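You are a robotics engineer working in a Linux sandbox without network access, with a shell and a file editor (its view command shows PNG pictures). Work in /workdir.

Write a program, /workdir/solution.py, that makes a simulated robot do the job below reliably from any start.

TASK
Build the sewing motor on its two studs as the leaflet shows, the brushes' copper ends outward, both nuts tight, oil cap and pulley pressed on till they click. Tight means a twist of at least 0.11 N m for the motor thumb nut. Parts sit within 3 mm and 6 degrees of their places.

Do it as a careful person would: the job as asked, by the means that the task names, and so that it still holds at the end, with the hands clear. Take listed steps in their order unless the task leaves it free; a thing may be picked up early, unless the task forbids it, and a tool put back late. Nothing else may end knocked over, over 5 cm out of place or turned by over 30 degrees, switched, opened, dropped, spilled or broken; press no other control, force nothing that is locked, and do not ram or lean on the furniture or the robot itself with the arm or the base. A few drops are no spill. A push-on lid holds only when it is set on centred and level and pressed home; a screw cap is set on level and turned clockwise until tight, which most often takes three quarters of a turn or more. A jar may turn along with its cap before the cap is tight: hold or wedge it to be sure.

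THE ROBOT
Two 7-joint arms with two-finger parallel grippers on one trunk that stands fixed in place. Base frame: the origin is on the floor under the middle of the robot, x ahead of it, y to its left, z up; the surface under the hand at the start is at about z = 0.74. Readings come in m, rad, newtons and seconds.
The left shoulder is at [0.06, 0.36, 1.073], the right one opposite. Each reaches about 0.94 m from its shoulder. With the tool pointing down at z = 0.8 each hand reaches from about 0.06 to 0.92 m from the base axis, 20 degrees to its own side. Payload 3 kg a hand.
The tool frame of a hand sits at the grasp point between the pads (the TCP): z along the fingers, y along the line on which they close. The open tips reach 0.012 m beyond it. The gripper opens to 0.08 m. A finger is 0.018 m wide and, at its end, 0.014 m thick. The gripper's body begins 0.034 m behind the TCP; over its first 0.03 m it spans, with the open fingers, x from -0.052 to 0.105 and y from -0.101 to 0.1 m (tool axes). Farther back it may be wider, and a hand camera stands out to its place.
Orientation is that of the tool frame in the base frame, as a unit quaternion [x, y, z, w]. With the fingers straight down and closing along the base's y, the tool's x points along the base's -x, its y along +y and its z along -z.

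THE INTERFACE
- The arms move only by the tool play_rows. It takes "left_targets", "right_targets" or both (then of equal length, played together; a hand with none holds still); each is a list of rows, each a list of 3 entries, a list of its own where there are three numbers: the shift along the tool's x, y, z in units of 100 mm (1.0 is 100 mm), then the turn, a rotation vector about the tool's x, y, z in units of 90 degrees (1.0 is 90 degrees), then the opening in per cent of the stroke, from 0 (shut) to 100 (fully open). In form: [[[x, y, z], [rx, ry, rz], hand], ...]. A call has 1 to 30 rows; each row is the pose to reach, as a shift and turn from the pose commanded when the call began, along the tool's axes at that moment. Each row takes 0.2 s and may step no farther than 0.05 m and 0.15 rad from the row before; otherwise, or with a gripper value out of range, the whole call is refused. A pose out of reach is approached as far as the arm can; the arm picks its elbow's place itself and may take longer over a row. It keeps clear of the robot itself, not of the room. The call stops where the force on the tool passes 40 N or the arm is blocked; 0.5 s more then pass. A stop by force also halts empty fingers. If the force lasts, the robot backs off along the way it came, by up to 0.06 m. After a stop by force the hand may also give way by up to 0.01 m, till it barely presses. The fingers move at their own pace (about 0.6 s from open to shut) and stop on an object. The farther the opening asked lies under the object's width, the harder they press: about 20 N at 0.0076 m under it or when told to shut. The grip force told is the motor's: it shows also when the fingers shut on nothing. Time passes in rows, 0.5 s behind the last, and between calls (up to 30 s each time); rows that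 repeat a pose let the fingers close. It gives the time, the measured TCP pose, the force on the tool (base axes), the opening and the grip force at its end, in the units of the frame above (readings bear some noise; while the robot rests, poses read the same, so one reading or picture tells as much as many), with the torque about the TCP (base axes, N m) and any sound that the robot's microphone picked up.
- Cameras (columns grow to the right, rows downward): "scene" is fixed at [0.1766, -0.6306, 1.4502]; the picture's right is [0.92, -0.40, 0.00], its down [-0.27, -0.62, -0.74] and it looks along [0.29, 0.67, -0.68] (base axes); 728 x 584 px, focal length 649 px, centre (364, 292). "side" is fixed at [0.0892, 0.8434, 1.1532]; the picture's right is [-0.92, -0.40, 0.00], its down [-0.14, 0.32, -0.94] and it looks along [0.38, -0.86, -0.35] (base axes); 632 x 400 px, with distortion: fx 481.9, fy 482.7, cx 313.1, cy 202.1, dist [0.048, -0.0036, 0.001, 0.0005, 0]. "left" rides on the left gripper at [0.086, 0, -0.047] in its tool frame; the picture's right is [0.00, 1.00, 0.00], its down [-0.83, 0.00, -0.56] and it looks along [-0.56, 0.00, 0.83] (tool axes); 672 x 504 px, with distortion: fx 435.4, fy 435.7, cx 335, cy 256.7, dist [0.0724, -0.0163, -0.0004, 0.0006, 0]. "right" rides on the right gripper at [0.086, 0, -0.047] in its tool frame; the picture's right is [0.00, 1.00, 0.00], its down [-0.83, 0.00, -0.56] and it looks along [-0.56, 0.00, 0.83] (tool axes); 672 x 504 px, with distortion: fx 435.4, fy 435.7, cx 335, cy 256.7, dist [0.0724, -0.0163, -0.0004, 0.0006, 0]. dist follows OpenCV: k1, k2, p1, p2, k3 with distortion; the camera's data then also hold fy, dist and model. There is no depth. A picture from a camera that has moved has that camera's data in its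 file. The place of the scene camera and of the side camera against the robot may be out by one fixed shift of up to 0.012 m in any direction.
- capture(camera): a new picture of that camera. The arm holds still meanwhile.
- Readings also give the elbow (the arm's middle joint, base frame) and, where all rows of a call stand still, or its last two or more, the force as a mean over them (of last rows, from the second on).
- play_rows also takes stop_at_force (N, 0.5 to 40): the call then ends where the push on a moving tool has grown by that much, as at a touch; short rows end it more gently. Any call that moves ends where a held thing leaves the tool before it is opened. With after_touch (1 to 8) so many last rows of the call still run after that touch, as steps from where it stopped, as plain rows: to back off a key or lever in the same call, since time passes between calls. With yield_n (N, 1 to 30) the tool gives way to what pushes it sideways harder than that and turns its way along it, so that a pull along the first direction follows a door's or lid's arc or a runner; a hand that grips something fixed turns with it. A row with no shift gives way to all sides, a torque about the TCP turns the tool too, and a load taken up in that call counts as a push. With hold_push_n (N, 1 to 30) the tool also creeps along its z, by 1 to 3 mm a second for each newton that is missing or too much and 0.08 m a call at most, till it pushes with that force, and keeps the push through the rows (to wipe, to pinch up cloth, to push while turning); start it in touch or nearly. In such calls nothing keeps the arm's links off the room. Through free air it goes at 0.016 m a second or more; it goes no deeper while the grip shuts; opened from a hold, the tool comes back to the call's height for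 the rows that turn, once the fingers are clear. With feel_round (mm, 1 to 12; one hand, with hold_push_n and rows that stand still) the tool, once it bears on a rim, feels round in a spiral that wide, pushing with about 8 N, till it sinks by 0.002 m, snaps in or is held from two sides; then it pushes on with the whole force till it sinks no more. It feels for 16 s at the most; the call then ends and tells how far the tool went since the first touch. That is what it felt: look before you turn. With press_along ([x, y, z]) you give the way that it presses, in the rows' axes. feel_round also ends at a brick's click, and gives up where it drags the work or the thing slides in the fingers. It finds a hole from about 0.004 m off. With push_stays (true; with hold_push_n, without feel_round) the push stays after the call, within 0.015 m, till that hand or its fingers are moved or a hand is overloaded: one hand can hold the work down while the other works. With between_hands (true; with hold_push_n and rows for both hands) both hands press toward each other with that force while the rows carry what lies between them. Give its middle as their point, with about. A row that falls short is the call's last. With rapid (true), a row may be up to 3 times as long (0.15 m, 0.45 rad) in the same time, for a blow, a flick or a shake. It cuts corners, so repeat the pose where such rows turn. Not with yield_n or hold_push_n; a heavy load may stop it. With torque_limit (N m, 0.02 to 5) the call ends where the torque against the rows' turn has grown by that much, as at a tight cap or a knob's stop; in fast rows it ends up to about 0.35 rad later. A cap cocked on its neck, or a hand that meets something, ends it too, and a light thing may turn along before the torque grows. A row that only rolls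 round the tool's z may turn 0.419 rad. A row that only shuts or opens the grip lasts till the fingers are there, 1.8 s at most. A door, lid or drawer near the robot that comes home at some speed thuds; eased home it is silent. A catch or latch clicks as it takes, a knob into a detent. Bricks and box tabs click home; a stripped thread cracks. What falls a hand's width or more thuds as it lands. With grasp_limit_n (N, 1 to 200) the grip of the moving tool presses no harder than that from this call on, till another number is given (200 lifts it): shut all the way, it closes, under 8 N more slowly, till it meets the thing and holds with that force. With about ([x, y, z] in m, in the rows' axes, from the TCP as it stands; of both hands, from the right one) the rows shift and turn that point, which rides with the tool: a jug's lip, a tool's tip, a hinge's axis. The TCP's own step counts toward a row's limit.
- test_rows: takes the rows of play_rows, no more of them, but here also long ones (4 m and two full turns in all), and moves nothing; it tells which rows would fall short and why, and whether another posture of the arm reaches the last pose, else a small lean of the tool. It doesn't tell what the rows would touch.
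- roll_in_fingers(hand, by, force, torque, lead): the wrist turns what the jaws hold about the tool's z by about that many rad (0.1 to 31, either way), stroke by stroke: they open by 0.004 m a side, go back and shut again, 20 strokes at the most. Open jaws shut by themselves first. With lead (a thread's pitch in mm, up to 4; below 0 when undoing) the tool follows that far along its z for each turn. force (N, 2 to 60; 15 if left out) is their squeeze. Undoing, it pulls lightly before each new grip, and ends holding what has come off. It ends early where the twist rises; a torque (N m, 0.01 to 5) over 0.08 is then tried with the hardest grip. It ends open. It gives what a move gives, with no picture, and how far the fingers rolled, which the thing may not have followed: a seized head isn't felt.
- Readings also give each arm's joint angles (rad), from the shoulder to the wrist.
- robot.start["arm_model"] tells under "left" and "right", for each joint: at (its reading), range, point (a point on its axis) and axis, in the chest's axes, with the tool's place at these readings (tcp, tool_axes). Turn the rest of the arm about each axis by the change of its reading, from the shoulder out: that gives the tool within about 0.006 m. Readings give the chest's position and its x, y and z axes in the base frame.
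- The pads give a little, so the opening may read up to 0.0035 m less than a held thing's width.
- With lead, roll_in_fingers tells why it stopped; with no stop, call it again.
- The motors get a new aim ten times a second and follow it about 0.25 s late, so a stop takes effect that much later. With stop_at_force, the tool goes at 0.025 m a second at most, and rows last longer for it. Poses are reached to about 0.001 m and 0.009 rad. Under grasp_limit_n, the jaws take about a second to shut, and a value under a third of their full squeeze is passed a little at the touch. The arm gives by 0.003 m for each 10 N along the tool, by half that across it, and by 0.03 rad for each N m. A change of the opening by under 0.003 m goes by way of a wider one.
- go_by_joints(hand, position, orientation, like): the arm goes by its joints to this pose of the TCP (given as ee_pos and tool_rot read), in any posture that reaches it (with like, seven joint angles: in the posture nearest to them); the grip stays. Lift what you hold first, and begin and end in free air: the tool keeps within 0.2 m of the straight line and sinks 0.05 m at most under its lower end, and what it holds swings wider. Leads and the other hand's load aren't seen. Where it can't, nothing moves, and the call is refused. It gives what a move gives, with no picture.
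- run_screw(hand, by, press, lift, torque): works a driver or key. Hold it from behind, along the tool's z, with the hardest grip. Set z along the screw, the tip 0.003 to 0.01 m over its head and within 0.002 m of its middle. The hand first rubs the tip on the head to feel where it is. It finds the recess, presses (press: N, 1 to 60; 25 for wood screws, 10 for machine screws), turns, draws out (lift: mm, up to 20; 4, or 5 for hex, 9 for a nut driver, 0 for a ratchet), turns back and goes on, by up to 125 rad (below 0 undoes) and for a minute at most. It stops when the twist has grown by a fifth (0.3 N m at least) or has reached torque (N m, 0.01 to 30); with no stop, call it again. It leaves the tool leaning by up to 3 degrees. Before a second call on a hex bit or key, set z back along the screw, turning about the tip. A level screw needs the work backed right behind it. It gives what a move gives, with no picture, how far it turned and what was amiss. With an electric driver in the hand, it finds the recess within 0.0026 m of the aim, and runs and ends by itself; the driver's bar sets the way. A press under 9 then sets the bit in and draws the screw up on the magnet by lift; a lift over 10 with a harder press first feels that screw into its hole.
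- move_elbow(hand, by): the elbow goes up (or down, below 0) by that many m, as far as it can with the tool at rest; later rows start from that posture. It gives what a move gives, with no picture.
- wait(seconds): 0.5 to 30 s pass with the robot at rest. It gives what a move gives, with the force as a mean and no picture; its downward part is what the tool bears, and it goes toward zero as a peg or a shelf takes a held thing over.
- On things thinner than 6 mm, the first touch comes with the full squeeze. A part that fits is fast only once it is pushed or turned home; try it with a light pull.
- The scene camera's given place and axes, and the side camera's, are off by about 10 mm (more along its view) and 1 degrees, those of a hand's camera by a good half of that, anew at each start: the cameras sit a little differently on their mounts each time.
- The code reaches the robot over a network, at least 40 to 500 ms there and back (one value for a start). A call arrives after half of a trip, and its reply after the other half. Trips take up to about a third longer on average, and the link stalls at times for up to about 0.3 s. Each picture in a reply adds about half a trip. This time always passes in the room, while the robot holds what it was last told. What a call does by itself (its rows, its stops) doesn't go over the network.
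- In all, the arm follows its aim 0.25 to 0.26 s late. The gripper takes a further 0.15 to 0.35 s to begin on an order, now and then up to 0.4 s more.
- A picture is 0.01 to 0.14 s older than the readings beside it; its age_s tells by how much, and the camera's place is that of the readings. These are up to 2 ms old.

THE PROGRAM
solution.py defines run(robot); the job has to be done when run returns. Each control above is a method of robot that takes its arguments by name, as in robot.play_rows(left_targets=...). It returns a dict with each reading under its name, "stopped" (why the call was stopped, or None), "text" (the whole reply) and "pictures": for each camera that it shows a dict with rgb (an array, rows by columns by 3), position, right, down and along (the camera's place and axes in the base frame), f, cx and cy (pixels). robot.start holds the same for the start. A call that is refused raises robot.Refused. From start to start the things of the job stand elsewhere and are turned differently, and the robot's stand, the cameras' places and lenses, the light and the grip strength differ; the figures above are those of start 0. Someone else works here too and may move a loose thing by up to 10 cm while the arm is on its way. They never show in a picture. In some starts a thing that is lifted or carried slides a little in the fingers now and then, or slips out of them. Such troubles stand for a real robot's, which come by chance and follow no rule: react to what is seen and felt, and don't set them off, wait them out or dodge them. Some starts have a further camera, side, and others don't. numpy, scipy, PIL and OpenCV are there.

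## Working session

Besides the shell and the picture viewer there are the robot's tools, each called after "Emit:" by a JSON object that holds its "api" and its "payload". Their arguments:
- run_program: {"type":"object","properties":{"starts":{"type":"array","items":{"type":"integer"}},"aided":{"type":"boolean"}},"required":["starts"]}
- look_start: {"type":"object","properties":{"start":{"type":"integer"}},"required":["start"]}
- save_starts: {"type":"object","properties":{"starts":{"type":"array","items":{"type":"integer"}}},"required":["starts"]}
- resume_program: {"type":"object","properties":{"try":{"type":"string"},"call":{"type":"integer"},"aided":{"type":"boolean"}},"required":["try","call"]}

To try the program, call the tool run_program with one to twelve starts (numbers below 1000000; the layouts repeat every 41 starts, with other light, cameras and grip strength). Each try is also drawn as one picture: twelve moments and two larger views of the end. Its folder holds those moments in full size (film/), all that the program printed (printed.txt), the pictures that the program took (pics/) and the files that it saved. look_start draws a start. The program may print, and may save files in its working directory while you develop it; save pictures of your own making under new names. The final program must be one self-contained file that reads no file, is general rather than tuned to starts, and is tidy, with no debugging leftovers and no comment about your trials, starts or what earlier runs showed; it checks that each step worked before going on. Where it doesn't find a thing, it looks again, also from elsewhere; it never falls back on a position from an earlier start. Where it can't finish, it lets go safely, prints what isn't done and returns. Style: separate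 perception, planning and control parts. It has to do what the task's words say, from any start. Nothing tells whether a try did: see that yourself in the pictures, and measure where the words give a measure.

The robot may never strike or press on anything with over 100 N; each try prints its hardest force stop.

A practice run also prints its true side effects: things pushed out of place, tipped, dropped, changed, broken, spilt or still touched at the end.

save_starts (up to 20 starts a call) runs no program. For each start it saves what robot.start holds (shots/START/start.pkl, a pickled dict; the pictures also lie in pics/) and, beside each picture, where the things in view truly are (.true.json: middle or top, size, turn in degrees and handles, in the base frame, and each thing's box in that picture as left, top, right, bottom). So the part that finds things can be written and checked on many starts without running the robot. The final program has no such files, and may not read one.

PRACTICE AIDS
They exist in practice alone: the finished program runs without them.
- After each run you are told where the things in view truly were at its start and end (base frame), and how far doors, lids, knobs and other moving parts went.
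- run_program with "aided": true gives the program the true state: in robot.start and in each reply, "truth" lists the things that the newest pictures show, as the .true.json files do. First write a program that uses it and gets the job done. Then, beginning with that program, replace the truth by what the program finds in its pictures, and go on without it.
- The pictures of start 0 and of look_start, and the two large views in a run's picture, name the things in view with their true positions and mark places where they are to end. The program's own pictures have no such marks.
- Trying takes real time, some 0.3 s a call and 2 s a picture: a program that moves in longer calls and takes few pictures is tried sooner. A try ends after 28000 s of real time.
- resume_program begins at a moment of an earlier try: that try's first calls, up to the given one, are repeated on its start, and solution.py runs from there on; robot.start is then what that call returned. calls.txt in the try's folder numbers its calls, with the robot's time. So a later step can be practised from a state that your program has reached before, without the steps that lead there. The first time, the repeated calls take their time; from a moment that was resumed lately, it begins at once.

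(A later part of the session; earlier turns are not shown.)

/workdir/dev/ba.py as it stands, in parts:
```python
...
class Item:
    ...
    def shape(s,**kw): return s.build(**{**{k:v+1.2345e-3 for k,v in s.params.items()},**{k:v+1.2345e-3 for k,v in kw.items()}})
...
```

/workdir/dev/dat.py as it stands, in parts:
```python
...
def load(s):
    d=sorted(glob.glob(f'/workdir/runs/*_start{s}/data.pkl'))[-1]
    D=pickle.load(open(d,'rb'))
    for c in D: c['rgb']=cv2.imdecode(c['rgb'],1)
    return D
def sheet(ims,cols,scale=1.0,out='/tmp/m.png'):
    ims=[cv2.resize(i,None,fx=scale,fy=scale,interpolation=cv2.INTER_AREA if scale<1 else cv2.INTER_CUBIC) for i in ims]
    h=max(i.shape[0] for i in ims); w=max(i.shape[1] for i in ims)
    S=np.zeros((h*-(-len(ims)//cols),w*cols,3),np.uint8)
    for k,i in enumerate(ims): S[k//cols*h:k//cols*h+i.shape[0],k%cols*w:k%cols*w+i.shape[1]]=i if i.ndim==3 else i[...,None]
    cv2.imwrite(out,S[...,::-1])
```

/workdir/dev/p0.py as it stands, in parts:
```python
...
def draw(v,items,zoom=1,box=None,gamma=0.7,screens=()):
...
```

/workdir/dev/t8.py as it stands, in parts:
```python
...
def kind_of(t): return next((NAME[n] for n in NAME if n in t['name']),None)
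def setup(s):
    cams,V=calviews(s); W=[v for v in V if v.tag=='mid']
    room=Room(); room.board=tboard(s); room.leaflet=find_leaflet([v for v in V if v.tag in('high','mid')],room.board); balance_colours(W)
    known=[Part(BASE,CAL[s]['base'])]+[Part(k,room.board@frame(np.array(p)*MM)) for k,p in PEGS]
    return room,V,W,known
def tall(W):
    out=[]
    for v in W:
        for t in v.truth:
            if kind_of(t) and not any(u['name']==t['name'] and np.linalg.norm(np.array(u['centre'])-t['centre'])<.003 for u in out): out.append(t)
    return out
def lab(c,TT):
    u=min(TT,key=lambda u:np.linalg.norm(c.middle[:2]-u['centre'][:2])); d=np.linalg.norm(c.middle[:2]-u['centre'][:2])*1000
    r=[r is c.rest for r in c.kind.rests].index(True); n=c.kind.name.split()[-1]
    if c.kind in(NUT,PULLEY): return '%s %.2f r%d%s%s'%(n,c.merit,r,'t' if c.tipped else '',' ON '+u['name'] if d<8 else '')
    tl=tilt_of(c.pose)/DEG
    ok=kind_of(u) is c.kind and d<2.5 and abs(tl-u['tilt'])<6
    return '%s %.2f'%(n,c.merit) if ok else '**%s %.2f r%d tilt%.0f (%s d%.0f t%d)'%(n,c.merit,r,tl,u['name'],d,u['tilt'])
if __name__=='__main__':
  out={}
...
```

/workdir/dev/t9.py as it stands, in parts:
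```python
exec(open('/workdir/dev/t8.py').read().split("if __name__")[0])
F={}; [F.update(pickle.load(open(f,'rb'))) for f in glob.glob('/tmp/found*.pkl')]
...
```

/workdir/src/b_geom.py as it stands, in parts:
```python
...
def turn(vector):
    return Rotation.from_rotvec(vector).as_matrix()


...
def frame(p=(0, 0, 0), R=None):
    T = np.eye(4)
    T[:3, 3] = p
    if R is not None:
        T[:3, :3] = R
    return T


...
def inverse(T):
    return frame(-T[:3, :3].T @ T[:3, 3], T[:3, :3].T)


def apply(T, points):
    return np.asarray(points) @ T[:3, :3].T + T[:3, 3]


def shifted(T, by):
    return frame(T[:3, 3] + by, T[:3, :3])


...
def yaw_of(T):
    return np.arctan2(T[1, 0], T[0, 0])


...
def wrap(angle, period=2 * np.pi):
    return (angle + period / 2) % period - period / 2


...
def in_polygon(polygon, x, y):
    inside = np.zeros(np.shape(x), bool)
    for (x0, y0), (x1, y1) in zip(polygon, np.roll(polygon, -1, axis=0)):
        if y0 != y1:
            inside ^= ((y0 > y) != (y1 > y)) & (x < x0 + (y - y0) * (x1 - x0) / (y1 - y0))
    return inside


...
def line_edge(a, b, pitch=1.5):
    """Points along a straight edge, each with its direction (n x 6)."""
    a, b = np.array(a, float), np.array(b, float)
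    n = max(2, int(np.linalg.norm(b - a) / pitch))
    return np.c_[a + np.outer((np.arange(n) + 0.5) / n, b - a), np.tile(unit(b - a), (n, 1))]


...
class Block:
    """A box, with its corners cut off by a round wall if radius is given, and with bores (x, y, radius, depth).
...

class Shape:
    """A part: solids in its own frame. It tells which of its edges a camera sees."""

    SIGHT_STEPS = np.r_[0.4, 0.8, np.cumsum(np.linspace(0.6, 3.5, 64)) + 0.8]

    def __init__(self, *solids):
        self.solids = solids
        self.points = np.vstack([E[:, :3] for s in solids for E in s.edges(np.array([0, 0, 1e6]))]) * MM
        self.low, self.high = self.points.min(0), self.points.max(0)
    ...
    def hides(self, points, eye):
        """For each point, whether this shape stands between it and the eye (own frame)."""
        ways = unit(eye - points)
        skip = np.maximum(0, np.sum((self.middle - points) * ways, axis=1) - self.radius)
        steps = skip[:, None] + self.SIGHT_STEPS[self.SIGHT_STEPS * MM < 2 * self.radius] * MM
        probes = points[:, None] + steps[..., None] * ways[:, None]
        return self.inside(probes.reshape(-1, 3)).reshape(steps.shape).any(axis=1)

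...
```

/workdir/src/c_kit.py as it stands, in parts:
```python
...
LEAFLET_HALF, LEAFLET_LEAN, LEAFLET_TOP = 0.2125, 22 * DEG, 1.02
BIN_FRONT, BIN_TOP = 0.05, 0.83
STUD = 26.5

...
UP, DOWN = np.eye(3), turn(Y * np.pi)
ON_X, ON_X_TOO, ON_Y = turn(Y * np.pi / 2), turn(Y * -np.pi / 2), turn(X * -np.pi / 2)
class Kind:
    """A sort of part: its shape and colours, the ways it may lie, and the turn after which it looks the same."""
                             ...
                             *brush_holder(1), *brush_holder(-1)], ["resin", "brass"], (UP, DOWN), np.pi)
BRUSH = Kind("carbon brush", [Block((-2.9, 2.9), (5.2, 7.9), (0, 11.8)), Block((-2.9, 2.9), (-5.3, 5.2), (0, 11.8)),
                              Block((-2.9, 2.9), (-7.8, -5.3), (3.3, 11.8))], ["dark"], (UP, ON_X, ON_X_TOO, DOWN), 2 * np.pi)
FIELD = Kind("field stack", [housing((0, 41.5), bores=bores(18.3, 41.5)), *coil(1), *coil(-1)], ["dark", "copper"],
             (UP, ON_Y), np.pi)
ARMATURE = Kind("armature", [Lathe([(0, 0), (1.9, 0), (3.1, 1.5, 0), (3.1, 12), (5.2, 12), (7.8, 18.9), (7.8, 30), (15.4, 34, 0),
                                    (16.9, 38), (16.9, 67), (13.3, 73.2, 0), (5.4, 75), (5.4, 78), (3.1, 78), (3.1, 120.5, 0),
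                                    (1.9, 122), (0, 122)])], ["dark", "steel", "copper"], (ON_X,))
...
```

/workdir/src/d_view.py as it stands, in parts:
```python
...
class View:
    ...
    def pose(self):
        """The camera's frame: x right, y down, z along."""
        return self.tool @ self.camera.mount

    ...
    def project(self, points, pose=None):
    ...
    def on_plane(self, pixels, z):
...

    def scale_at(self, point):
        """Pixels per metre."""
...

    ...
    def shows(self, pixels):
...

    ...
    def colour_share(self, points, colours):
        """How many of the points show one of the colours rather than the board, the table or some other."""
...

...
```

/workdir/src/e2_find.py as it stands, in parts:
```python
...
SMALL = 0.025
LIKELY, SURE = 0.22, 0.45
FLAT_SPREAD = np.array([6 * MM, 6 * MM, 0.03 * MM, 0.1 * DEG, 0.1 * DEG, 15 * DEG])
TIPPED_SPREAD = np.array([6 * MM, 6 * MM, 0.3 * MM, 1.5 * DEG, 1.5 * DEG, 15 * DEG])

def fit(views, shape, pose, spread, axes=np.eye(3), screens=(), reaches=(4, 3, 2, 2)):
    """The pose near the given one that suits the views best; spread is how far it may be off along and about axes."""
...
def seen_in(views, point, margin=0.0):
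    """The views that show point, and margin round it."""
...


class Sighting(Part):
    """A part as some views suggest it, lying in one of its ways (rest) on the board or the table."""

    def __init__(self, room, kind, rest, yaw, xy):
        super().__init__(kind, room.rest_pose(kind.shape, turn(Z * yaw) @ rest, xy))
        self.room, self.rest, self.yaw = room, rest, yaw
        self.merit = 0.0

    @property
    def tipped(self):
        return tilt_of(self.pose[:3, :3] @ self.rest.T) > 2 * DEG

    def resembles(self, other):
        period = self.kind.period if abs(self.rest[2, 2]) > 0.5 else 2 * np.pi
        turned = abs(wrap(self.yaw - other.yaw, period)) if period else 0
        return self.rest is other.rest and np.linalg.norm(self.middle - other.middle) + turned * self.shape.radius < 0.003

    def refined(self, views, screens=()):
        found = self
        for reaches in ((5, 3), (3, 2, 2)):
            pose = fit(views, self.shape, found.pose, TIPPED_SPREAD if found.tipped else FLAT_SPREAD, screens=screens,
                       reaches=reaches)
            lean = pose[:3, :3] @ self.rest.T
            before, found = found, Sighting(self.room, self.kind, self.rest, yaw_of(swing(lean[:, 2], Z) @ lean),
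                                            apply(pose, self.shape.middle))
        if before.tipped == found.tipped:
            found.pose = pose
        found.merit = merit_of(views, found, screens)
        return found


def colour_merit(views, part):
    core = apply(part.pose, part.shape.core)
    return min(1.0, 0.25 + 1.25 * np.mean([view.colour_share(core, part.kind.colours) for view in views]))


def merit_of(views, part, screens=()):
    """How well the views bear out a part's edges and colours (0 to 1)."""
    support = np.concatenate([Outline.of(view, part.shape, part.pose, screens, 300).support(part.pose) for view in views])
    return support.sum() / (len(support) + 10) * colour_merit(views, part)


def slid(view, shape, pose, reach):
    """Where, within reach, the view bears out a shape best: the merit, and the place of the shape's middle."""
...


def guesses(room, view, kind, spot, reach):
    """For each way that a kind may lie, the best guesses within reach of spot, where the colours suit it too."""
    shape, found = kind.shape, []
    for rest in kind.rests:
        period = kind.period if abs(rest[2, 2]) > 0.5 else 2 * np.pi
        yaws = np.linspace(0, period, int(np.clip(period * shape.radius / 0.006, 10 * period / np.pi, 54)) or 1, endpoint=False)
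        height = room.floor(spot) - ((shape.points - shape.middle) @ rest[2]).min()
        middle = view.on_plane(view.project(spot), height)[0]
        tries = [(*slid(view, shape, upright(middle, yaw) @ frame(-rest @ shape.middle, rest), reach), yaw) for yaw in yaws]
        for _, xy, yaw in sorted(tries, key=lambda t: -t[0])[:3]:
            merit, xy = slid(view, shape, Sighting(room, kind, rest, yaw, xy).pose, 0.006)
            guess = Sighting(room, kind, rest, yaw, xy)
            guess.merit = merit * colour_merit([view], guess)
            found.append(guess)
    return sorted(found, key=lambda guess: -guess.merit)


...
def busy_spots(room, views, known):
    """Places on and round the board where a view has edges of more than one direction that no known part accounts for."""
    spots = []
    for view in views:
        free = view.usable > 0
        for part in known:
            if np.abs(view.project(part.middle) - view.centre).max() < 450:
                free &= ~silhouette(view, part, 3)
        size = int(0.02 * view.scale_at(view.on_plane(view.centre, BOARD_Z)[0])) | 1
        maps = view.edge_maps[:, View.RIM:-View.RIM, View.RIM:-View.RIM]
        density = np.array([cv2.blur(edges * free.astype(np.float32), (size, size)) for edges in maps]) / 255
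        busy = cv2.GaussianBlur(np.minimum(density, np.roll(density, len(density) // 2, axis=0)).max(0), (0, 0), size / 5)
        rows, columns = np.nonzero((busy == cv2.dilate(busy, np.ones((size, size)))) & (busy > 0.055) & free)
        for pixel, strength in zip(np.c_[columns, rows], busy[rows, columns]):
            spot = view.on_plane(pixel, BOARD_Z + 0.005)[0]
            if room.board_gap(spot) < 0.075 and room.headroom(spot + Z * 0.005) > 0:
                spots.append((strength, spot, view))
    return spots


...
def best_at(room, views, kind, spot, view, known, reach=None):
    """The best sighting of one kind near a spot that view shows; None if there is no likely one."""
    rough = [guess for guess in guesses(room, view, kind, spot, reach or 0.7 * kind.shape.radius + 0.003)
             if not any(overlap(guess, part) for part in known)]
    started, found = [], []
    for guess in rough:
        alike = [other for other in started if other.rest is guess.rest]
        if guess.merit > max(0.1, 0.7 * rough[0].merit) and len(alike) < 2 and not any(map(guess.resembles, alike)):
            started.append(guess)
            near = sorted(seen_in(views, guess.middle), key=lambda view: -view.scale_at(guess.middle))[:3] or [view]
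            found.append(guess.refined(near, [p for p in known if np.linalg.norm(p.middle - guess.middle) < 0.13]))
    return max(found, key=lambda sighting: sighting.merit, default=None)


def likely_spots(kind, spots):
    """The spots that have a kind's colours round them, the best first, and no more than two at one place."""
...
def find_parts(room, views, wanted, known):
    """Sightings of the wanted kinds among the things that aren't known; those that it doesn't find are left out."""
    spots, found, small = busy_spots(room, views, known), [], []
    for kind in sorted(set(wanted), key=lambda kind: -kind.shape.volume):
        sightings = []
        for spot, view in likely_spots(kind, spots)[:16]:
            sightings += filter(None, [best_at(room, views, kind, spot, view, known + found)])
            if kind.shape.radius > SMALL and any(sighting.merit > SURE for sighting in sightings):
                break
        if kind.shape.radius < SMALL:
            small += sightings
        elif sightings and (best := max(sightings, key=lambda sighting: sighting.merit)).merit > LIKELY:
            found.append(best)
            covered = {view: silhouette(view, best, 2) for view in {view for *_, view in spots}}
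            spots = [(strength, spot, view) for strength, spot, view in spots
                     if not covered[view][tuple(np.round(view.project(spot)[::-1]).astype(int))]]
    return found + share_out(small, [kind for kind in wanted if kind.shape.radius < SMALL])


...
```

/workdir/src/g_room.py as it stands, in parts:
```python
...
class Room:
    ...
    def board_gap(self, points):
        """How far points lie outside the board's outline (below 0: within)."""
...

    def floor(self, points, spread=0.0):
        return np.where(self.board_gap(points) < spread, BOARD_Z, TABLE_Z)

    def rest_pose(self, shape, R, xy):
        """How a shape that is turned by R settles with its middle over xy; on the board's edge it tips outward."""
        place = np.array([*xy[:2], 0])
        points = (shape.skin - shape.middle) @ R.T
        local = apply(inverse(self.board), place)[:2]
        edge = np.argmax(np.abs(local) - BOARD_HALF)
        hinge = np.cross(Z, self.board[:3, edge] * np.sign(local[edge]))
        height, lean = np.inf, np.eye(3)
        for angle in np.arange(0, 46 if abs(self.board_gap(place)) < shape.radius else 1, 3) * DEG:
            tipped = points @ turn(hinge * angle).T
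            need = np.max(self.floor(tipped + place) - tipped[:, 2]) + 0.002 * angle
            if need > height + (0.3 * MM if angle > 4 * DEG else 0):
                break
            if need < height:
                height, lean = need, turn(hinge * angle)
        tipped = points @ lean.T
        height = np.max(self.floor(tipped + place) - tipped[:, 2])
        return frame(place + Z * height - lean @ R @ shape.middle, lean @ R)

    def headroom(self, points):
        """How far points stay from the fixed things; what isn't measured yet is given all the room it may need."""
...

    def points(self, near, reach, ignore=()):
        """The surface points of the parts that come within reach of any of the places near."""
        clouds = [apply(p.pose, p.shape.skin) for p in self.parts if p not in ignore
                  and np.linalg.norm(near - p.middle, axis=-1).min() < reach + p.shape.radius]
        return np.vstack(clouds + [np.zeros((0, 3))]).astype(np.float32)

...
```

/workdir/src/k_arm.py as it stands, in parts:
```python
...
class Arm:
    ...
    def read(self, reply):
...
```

View /tmp/m.png

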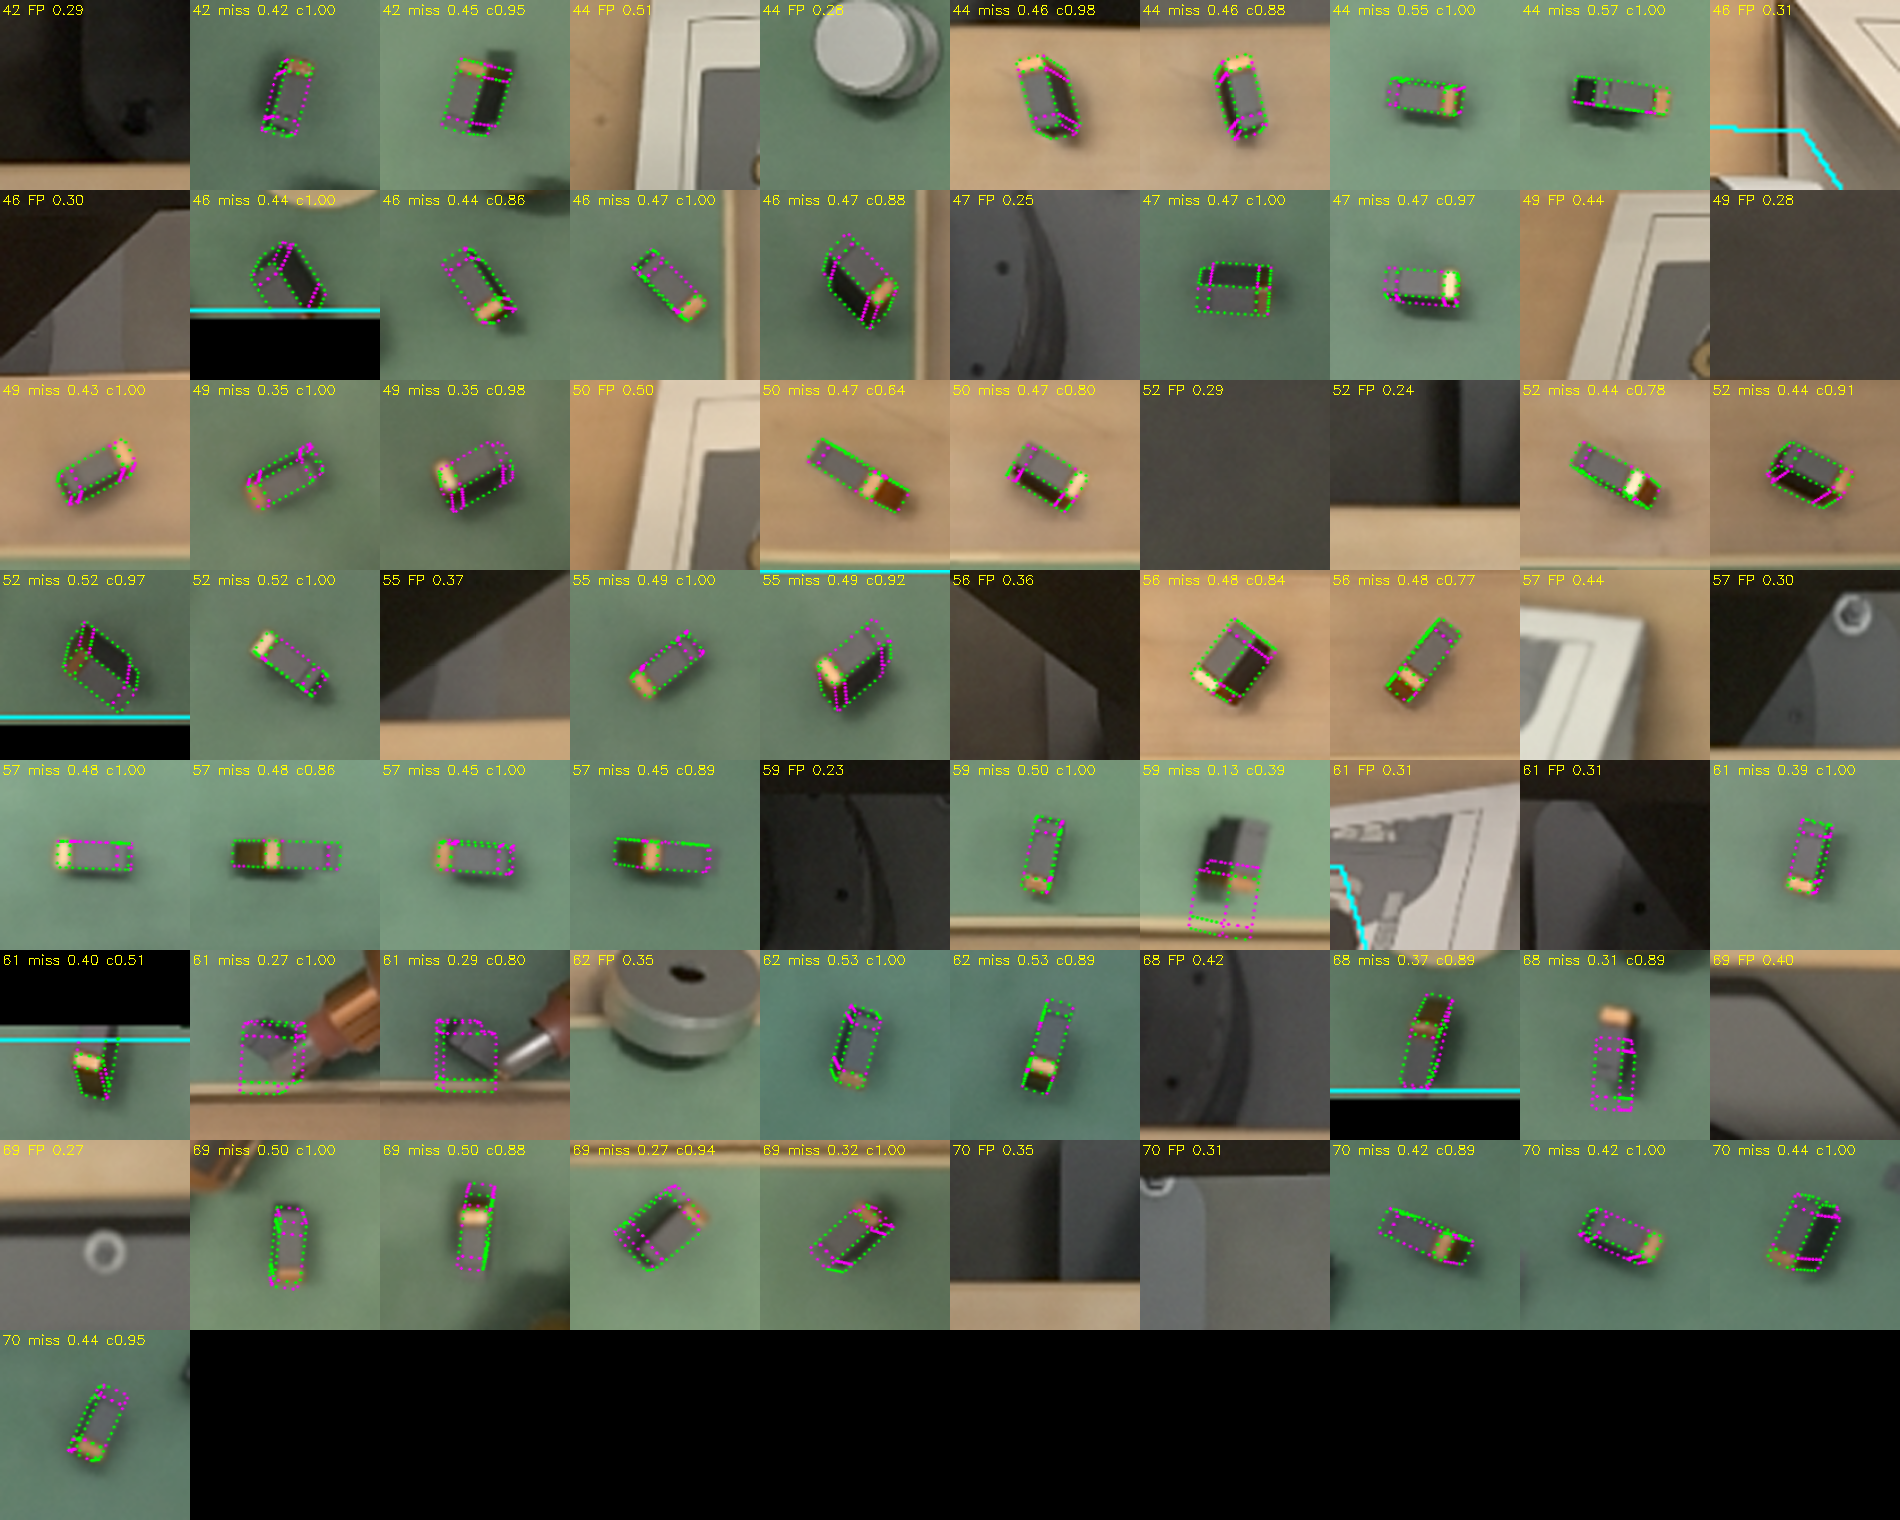

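```bash
cd /workdir; python - <<'E'
p='/workdir/src/b_geom.py'; s=open(p).read()
s=s.replace('''class Shape:''','''class Prism:
    """A closed profile of (y, z) points drawn out from -half to half along x."""

    plain = False

    def __init__(self, profile, half):
        self.profile, self.half = np.array(profile, float), half
        self.fixed = [line_edge([-half, *a], [half, *a]) for a in profile]
        self.fixed += [line_edge([x, *a], [x, *b]) for a, b in zip(profile, profile[1:] + profile[:1]) for x in (half, -half)]

    def edges(self, eye):
        return self.fixed

    def inside(self, P):
        return (np.abs(P[:, 0]) < self.half) & in_polygon(self.profile, P[:, 1], P[:, 2])


class Shape:''')
open(p,'w').write(s)
p='/workdir/src/c_kit.py'; s=open(p).read()
a=s.index('BRUSH = Kind'); b=s.index('FIELD = Kind')
s=s[:a]+'''BRUSH = Kind("carbon brush", [Block((-2.9, 2.9), (5.2, 7.9), (0, 11.8)),
                              Prism([(5.2, 0), (5.2, 11.8), (-7.8, 11.8), (-7.8, 3.3), (-5.3, 3.3), (-5.3, 0)], 2.9)],
             ["dark", "copper"], (UP, ON_X, ON_X_TOO, DOWN), 2 * np.pi)
COPPER_END = MM * np.array([(x, 6.55, z) for x in (-1.5, 0, 1.5) for z in (-0.1, 11.9)]
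                           + [(x, 6.55, z) for x in (-3, 3) for z in (4, 6, 8, 10)])
'''+s[b:]
s=s.replace("BIN_FRONT, BIN_TOP = 0.05, 0.83","BIN_FRONT, BIN_TOP = 0.05, 0.83\nTABLE_FRONT = -0.2")
open(p,'w').write(s)
p='/workdir/src/e2_find.py'; s=open(p).read()
a=s.index('def colour_merit('); b=s.index('def merit_of(')
s=s[:a]+'''def copper_lead(views, pose):
    """How much warmer a brush looks where its copper end should be than at its other end."""
    def warmth(view, points):
        points = points[~BRUSH.shape.hides(points, apply(inverse(pose), view.eye))]
        pixels = view.project(apply(pose, points))
        tints = view.tints(pixels[view.shows(pixels)])
        return np.mean(tints @ [1, -0.5, 0.3]) if len(tints) else np.nan

    leads = [warmth(view, COPPER_END) - warmth(view, COPPER_END * [1, -0.6, 1]) for view in views]
    return np.mean([lead for lead in leads if np.isfinite(lead)] or [0])


def colour_merit(views, part):
    core = apply(part.pose, part.shape.core)
    merit = min(1.0, 0.25 + 1.25 * np.mean([view.colour_share(core, part.kind.colours) for view in views]))
    return merit * np.interp(copper_lead(views, part.pose), (0, 0.35), (0.5, 1)) if part.kind is BRUSH else merit


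'''+s[b:]
s=s.replace('''            if room.board_gap(spot) < 0.075 and room.headroom(spot + Z * 0.005) > 0:
''','''            sight = spot + np.outer(np.linspace(0.02, 0.8, 16), view.eye - spot)
            if room.may_hold(spot) and room.headroom(sight).min() > -0.003:
''')
s=s.replace("found.merit = merit_of(views, found, screens)","found.merit = merit_of(views, found, screens) * (1 if self.rest is self.kind.rests[0] else RARELY)")
s=s.replace("LIKELY, SURE = 0.22, 0.45","LIKELY, SURE, RARELY = 0.22, 0.45, 0.94")
s=s.replace("likely_spots(kind, spots)[:16]","likely_spots(kind, spots)[:24]")
open(p,'w').write(s)
p='/workdir/src/g_room.py'; s=open(p).read()
s=s.replace('''    def floor(self''','''    def may_hold(self, point):
        """Whether a loose part may lie there."""
        return self.board_gap(point) < 0.11 and apply(inverse(self.board), point)[0] > TABLE_FRONT

    def floor(self''')
open(p,'w').write(s)
E
cat > dev/r8.sh <<'E'
export OMP_NUM_THREADS=1 OPENBLAS_NUM_THREADS=1; rm -f /tmp/found*.pkl; (python dev/t8.py 41 61 > /tmp/a.txt 2>&1 &  python dev/t8.py 61 81 > /tmp/b.txt 2>&1; wait); cat /tmp/a.txt /tmp/b.txt | sed -E 's/( (stack|armature|shield|plate|cap|bush|brush) 0\.[4-9][0-9],?)//g; s/ (nut|pulley) 0\.[4-9][0-9] r0,?( |$)/ /g; s/ (nut|pulley) 0\.[4-9][0-9] r0,?( |$)/ /g'
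E
bash dev/r8.sh
```

```text
Still running in the background as job /tmp/bash_jobs.1000/cf269d2d8168 (pid 4822).
```

```bash
cat /tmp/bash_jobs.1000/cf269d2d8168/stdout /tmp/bash_jobs.1000/cf269d2d8168/stderr | cut -c1-200
```

```text
41 50s 12 
42 33s 12 **stack 0.30 r1 tilt90 (carbon brush d117 t0), nut 0.53 r1,
43 34s 12 **bush 0.59 r0 tilt0 (bearing bush d0 t180), 
44 34s 12 **stack 0.40 r1 tilt90 (carbon brush d142 t0), **cap 0.38 r0 tilt0 (oil cap d1 t22), **brush 0.33 r2 tilt90 (upper end shield d122 t0)
45 34s 12 pulley 0.65 r1, nut 0.50 r1,
46 39s 12 **cap 0.25 r0 tilt0 (bearing bush d199 t0), **brush 0.24 r0 tilt0 (bearing bush d114 t0)
47 38s 11 nut 0.53 r1, 
48 35s 12 nut 0.62 r1, 
49 42s 12 armature 0.39, **brush 0.29 r1 tilt90 (upper end shield d133 t0)
50 29s 12 **brush 0.33 r2 tilt90 (brush plate d177 t0), **brush 0.27 r0 tilt0 (upper end shield d116 t0)
51 30s 12 **brush 0.30 r0 tilt0 (oil cap d121 t0)
52 40s 12 **brush 0.33 r2 tilt90 (lower end shield d126 t0), **brush 0.24 r0 tilt0 (carbon brush d177 t0)
53 43s 12 **brush 0.29 r0 tilt0 (lower end shield d194 t0), 
54 40s 12 **brush 0.24 r2 tilt90 (oil cap d156 t0)
55 44s 12 **brush 0.49 r3 tilt180 (carbon brush d0 t0), 
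56 47s 12 
57 43s 11 
58 36s 12 pulley 0.44 r2
59 29s 12 pulley 0.36 r2, **brush 0.28 r1 tilt90 (carbon brush d107 t0)
60 50s 12 pulley 0.43 r2
61 47s 12 **brush 0.33 r0 tilt0 (upper end shield d141 t0), **cap 0.25 r0 tilt0 (bearing bush d215 t0)
62 30s 12 **cap 0.46 r0 tilt33 (oil cap d1 t40)
63 30s 12 
64 29s 12 
65 38s 12 **stack 0.53 r1 tilt90 (brush plate d211 t0), **brush 0.32 r0 tilt0 (brush plate d195 t0)
66 37s 12 brush 0.37
67 38s 12 **brush 0.28 r3 tilt180 (brush plate d226 t0)
68 30s 12 
69 43s 12 **brush 0.22 r0 tilt0 (lower end shield d256 t0)
70 38s 12 armature 0.39, **cap 0.37 r0 tilt31 (oil cap d1 t39)
71 30s 12 **brush 0.32 r0 tilt0 (lower end shield d161 t0)
72 32s 12 
73 32s 12 nut 0.61 r1, 
74 35s 12 
75 31s 12 
76 42s 12 
77 38s 12 
78 44s 12 
79 39s 12 
80 23s 12 **cap 0.29 r0 tilt0 (bearing bush d167 t0)
```

```bash
cd /workdir; cat > dev/t10.py <<'E'
exec(open('/workdir/dev/t8.py').read().split("if __name__")[0])
F={}; [F.update(pickle.load(open(f,'rb'))) for f in glob.glob('/tmp/found*.pkl')]
KN={k.name:k for k in LOOSE}
ims=[]
def crop(v,p,k,T,txt,S=()):
    im=draw(v,[(k.shape,T)] if T is not None else [],3,(v.project(p),int(v.scale_at(p)*(k.shape.radius+0.015))))
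    im=cv2.resize(im,(190,190),interpolation=cv2.INTER_AREA); cv2.putText(im,txt,(2,14),0,0.42,(255,255,0),1); ims.append(im)
for s in map(int,sys.argv[1:]):
    room,V,W,known=setup(s); TT=tall(W); S=busy_spots(room,W,known)
    for n,T,m,r in F[s]:
        k=KN[n]; p=apply(T,k.shape.middle)
        if k not in(NUT,PULLEY) and min([np.linalg.norm(p[:2]-t['centre'][:2]) for t in TT if kind_of(t) is k]+[1])>0.008:
            v=max(seen_in(W,p) or W,key=lambda v:v.scale_at(p)); crop(v,p,k,T,'%d FP %s %.2f'%(s,n[-5:],m))
    for t in TT:
        k=kind_of(t)
        if k is not BASE and not any(KN[n] is k and np.linalg.norm(apply(T,k.shape.middle)[:2]-t['centre'][:2])<0.008 for n,T,m,r in F[s]):
            p=np.array(t['centre']); L=seen_in(W,p)
            print(s,k.name,'spots',[(round(float(st),2),int(np.linalg.norm((q-p)[:2])*1000)) for st,q,v in S if np.linalg.norm((q-p)[:2])<k.shape.radius+0.008],'rank',[i for i,(q,v) in enumerate(likely_spots(k,S)) if np.linalg.norm((q-p)[:2])<k.shape.radius+0.008],len(S))
            for v in L[:1]:
                b=best_at(room,W,k,p,v,known); crop(v,p,k,b and b.pose,'%d miss %.2f c%.2f'%(s,b.merit,colour_merit([v],b)) if b else '%d none'%s)
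sheet(ims,10)
E
export OMP_NUM_THREADS=1 OPENBLAS_NUM_THREADS=1; python dev/t10.py 42 44 46 47 49 50 51 52 57 61 65 69 80
```

```text
42 field stack spots [(0.09, 38), (0.14, 15), (0.12, 18), (0.08, 22), (0.12, 43), (0.1, 40), (0.06, 31)] rank [24, 26, 29, 37] 74
44 carbon brush spots [(0.14, 4), (0.13, 4)] rank [43, 44] 96
44 field stack spots [(0.09, 34), (0.1, 43), (0.14, 8), (0.12, 15), (0.08, 40), (0.11, 21), (0.08, 11), (0.15, 39), (0.07, 25), (0.13, 41)] rank [25, 30, 32, 37, 40] 96
44 field stack spots [(0.09, 33), (0.1, 31), (0.12, 38), (0.16, 8), (0.13, 16), (0.14, 29), (0.15, 30), (0.1, 25), (0.14, 15), (0.08, 16), (0.07, 40), (0.13, 42)] rank [14, 23, 30, 32, 36, 39] 96
46 carbon brush spots [(0.08, 5), (0.11, 6), (0.13, 3)] rank [36, 53, 59] 97
46 oil cap spots [(0.11, 16), (0.13, 20), (0.17, 23)] rank [34, 56] 97
47 carbon brush spots [(0.1, 3), (0.12, 4), (0.1, 4)] rank [41, 44] 91
49 carbon brush spots [(0.11, 4)] rank [56] 104
50 carbon brush spots [(0.15, 2), (0.12, 1)] rank [38, 41] 90
50 carbon brush spots [(0.12, 13), (0.12, 5)] rank [43, 57] 90
51 carbon brush spots [(0.13, 2), (0.14, 3)] rank [38, 52] 102
52 carbon brush spots [(0.12, 10), (0.11, 4)] rank [39, 59] 92
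52 carbon brush spots [(0.11, 2), (0.1, 0), (0.13, 2)] rank [33, 41] 92
57 carbon brush spots [(0.08, 3), (0.12, 6)] rank [38, 53] 80
61 carbon brush spots [(0.14, 5), (0.15, 11)] rank [21, 41] 88
61 oil cap spots [(0.11, 19), (0.13, 21), (0.18, 22)] rank [48, 57] 88
65 carbon brush spots [(0.11, 1)] rank [35] 98
65 field stack spots [(0.09, 26), (0.19, 9), (0.1, 26), (0.1, 38), (0.07, 48), (0.08, 26), (0.12, 43), (0.17, 4), (0.08, 39), (0.17, 32)] rank [10, 13, 17, 29, 30, 35, 40, 51] 98
69 carbon brush spots [(0.14, 6)] rank [] 77
80 oil cap spots [(0.1, 20), (0.13, 22)] rank [38, 46] 78
```

View /tmp/m.png

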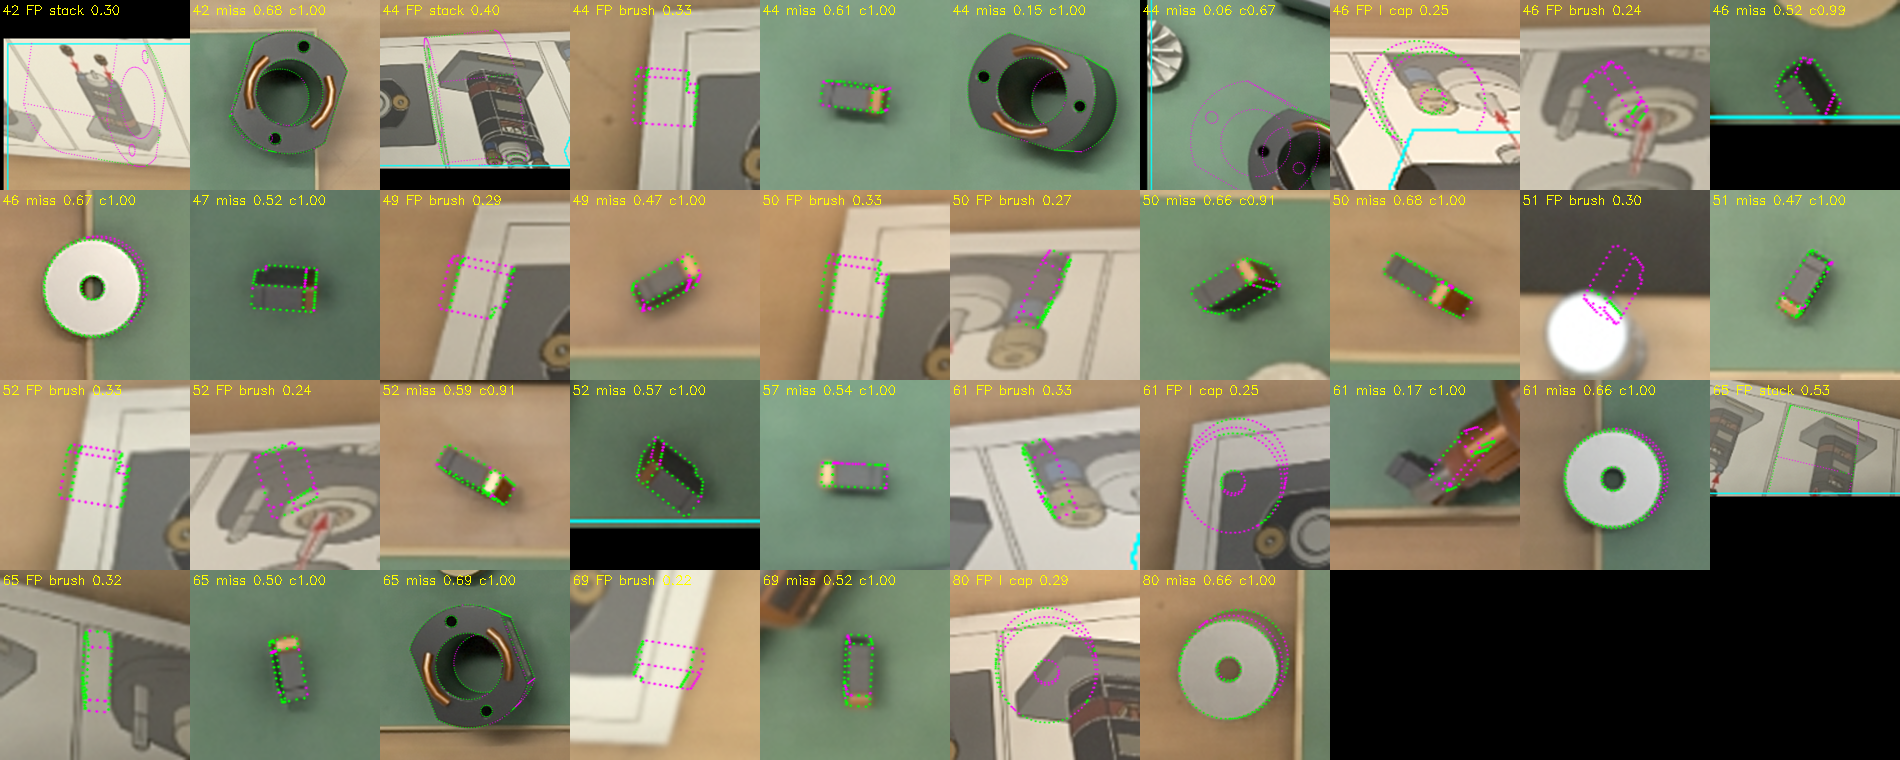

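```bash
cd /workdir; cat > dev/t11.py <<'E'
exec(open('/workdir/dev/t8.py').read().split("if __name__")[0])
ims=[]
for s in (44,65,50):
    room,V,W,known=setup(s); S=busy_spots(room,W,known); print((inverse(room.board)@room.leaflet)[:3,3], yaw_of(room.leaflet)/DEG)
    for v in [W[1],W[2],W[5],W[6]]:
        im=draw(v,[]); up=np.array([np.sin(LEAFLET_LEAN),0,np.cos(LEAFLET_LEAN)])
        P=[Y*t*LEAFLET_HALF for t in np.linspace(-1,1,60)]+[Y*k*LEAFLET_HALF+up*t for k in(1,-1) for t in np.linspace(0,0.15,30)]
        for q in v.project(apply(room.leaflet,np.array(P))): cv2.circle(im,tuple(int(x) for x in q),2,(255,0,0),-1)
        for st,p,u in S:
            if u is v: cv2.circle(im,tuple(int(x) for x in v.project(p)),10,(255,0,255),2)
        ims.append(im)
sheet(ims,4,0.6)
E
export OMP_NUM_THREADS=1 OPENBLAS_NUM_THREADS=1; python dev/t11.py; grep -n "sight = " -A3 src/e2_find.py
```

```text
[ 0.1958  0.0712 -0.012 ] 3.0
[ 0.2217  0.0042 -0.012 ] -13.000000000000002
[ 0.2099  0.0449 -0.012 ] 2.0
138:            sight = spot + np.outer(np.linspace(0.02, 0.8, 16), view.eye - spot)
139-            if room.may_hold(spot) and room.headroom(sight).min() > -0.003:
140-                spots.append((strength, spot, view))
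141-    return spots
```

View /tmp/m.png

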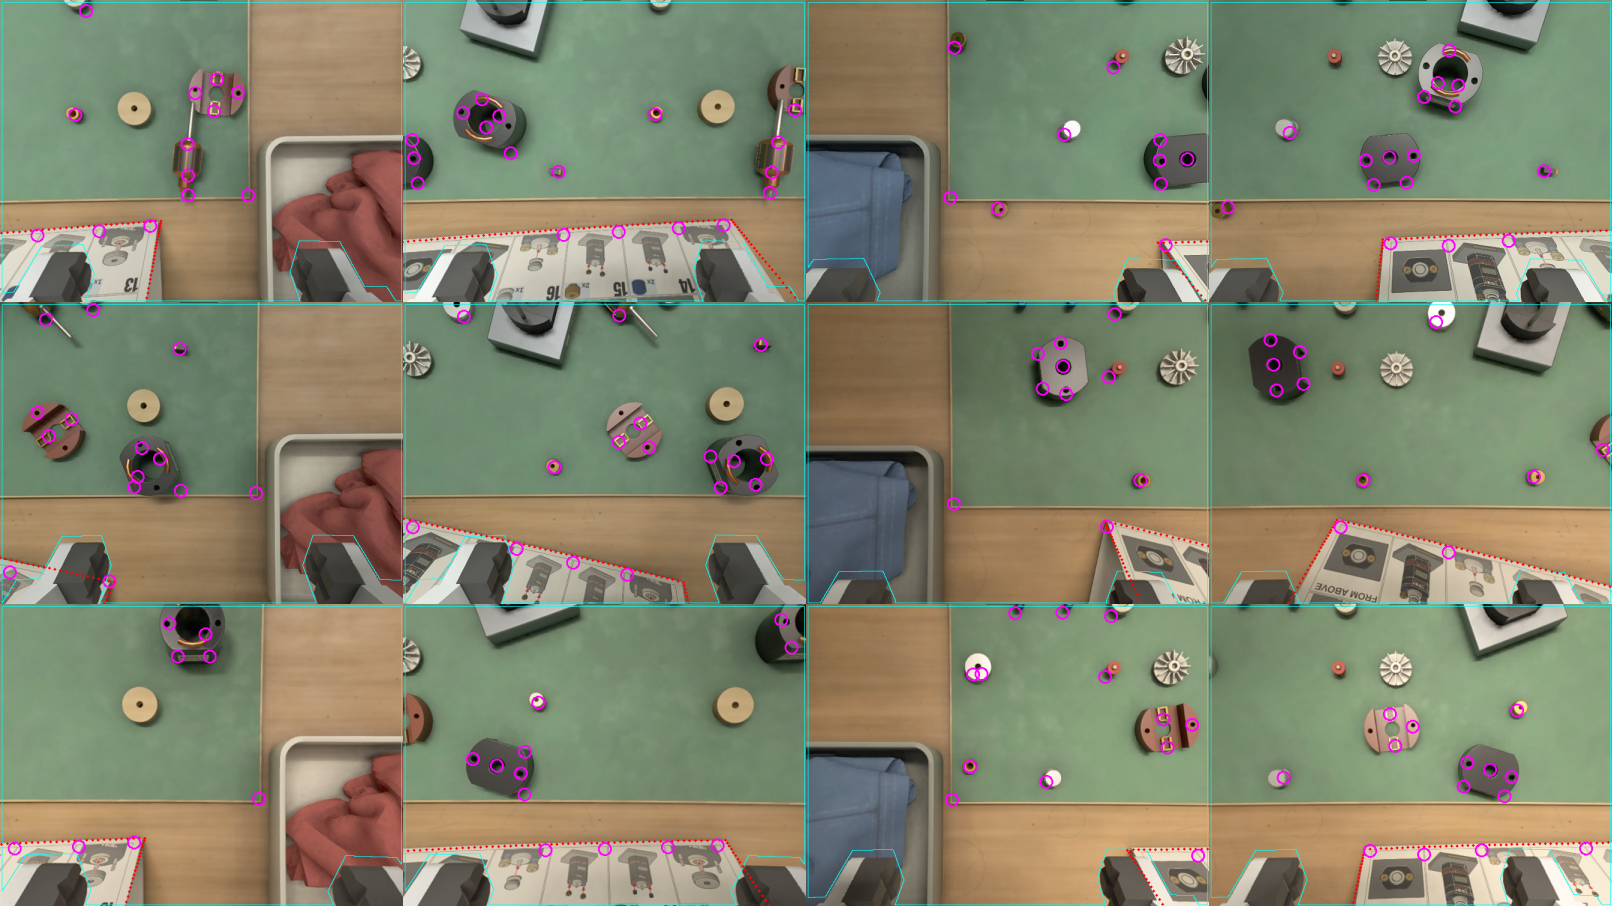

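```bash
cd /workdir; python - <<'E'
p='/workdir/src/g_room.py'; s=open(p).read()
a=s.index('    def rest_pose('); b=s.index('    def points(')
s=s[:a]+'''    def edge_hinge(self, point):
        """The axis about which a thing at point tips off the nearest edge of the board."""
        local = apply(inverse(self.board), point)[:2]
        edge = np.argmax(np.abs(local) - BOARD_HALF)
        return np.cross(Z, self.board[:3, edge] * np.sign(local[edge]))

    def rest_pose(self, shape, R, xy, level=None):
        """The pose of a shape that is turned by R and set down with its middle over xy."""
        place = np.array([*xy[:2], 0])
        place[2] = (level or self.floor(place)) - ((shape.points - shape.middle) @ R[2]).min()
        return frame(place - R @ shape.middle, R)

    def leaflet_gap(self, points):
        """How far points stay from the leaflet; while that isn't measured, it is given all the room it may need."""
        if self.leaflet is None:
            foot, half = self.board @ frame(X * (BOARD_HALF[0] + 0.01)), BOARD_HALF[1]
        else:
            foot, half = self.leaflet, LEAFLET_HALF
        local, z = apply(inverse(foot), points), points[..., 2]
        before = (z - TABLE_Z) * np.sin(LEAFLET_LEAN) - local[..., 0] * np.cos(LEAFLET_LEAN)
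        return np.maximum(np.maximum(before, np.abs(local[..., 1]) - half), z - LEAFLET_TOP)

    def headroom(self, points):
        """How far points stay from the fixed things."""
        z = points[..., 2]
        if self.board is None:
            return z - LEAFLET_TOP
        local = apply(inverse(self.board), points)
        beyond = np.abs(local[..., 1]) - BOARD_HALF[1]
        bins = np.minimum(np.maximum(np.maximum(BIN_FRONT - local[..., 0], 0.003 - beyond), z - BIN_TOP),
                          np.maximum(0.14 - beyond, z - BIN_TOP + 0.02))
        return np.minimum(np.minimum(self.leaflet_gap(points) - 0.006, bins), z - self.floor(points, 1.5 * MM))

'''+s[b:]
open(p,'w').write(s)
p='/workdir/src/e2_find.py'; s=open(p).read()
a=s.index('class Sighting('); b=s.index('def copper_lead(')
s=s[:a]+'''class Sighting(Part):
    """A part as some views suggest it: lying in one of its ways (rest), flat or tipped off the board's edge."""

    def __init__(self, room, kind, rest, yaw, xy, tip=0.0):
        R = turn(room.edge_hinge(xy) * tip) @ turn(Z * yaw) @ rest
        super().__init__(kind, room.rest_pose(kind.shape, R, xy, TABLE_Z if tip else None))
        self.room, self.rest, self.yaw, self.tip = room, rest, yaw, tip
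        self.merit = 0.0

    def resembles(self, other):
        period = self.kind.period if abs(self.rest[2, 2]) > 0.5 else 2 * np.pi
        turned = abs(wrap(self.yaw - other.yaw, period)) if period else 0
        return np.linalg.norm(self.middle - other.middle) + (turned + abs(self.tip - other.tip) / 3) * self.shape.radius < 0.003

    def refine(self, views, screens=()):
        for reaches in ((5, 3), (3, 2), (2, 2))[:3 if self.tip else 2]:
            self.pose = fit(views, self.shape, self.pose, TIPPED_SPREAD if self.tip else FLAT_SPREAD, screens=screens, reaches=reaches)
            self.pose = self.room.rest_pose(self.shape, self.pose[:3, :3], self.middle, TABLE_Z if self.tip else None)
        usual = self.rest is self.kind.rests[0] and not self.tip
        self.merit = merit_of(views, self, screens) * (1 if usual else RARELY)
        return self


'''+s[b:]
s=s.replace("TIPPED_SPREAD = np.array([6 * MM, 6 * MM, 0.3 * MM, 1.5 * DEG, 1.5 * DEG, 15 * DEG])","TIPPED_SPREAD = np.array([6 * MM, 6 * MM, 0.3 * MM, 4 * DEG, 4 * DEG, 15 * DEG])")
s=s.replace('''            merit, xy = slid(view, shape, Sighting(room, kind, rest, yaw, xy).pose, 0.006)
            guess = Sighting(room, kind, rest, yaw, xy)
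            guess.merit = merit * colour_merit([view], guess)
            found.append(guess)
''','''            for tip in tips_at(room, shape, rest, xy):
                guess = Sighting(room, kind, rest, yaw, xy, tip)
                guess.pose = shifted(guess.pose, view.on_plane(view.project(xy), guess.middle[2])[0] - guess.middle)
                merit, middle = slid(view, shape, guess.pose, 0.006)
                guess = Sighting(room, kind, rest, yaw, middle, tip)
                guess.merit = merit * colour_merit([view], guess)
                found.append(guess)
''').replace('''def guesses(''','''def tips_at(room, shape, rest, point):
    """The angles by which a shape at point may be tipped off the board's edge."""
    half, step = np.ptp(shape.points @ rest[:2].T, axis=0).max() / 2, BOARD_Z - TABLE_Z
    if half < 0.01 or not -0.008 < room.board_gap(point) < half + 0.008:
        return [0]
    return [0, *np.linspace(np.arcsin(step / (2 * half)), np.arcsin(min(step / half, 0.72)), 3)]


def guesses(''')
s=s.replace('''        alike = [other for other in started if other.rest is guess.rest]
''','''        alike = [other for other in started if other.rest is guess.rest and bool(other.tip) == bool(guess.tip)]
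''').replace("guess.refined(","guess.refine(")
s=s.replace('''            sight = spot + np.outer(np.linspace(0.02, 0.8, 16), view.eye - spot)
            if room.may_hold(spot) and room.headroom(sight).min() > -0.003:
''','''            sight = np.linspace(view.on_plane(pixel, TABLE_Z)[0], view.eye, 16)
            if room.may_hold(spot) and room.headroom(spot) > -0.006 and room.leaflet_gap(sight).min() > 0.001:
''')
s=s.replace('''    return [0, *np''','''    return [0, *np''')
open(p,'w').write(s)
p='/workdir/dev/t8.py'; s=open(p).read(); s=s.replace("c.tipped","c.tip").replace("abs(tl-u['tilt'])<6","abs(tl-u['tilt'])<3.5"); open(p,'w').write(s)
E
sed -i 's/(python dev\/t8.py 41 61/(timeout 560 python dev\/t8.py 41 61/; s/&  python dev/\&  timeout 560 python dev/' dev/r8.sh; bash dev/r8.sh | cut -c1-200
```

```text
41 47s 12 
42 26s 12 nut 0.53 r1,
43 49s 12 **bush 0.59 r0 tilt0 (bearing bush d0 t180), 
44 44s 12 stack 0.34, 
45 36s 12 pulley 0.65 r1, nut 0.50 r1,
46 39s 12 pulley 0.39 r0
47 37s 12 nut 0.53 r1, **brush 0.26 r3 tilt180 (carbon brush d4 t0)
48 26s 12 nut 0.62 r1, 
49 54s 12 
50 42s 12 
51 46s 12 
52 48s 12 
53 39s 12 
61 49s 11 **plate 0.44 r0 tilt4 (brush plate d2 t0), 
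62 31s 12 nut 0.35 r0
63 43s 12 
64 30s 12 
65 41s 12 
66 33s 12 brush 0.31
67 35s 12 
68 35s 12 
69 33s 11 
70 59s 12 
71 44s 12 
72 28s 12 
73 26s 12 nut 0.61 r1, 
74 35s 12 
```

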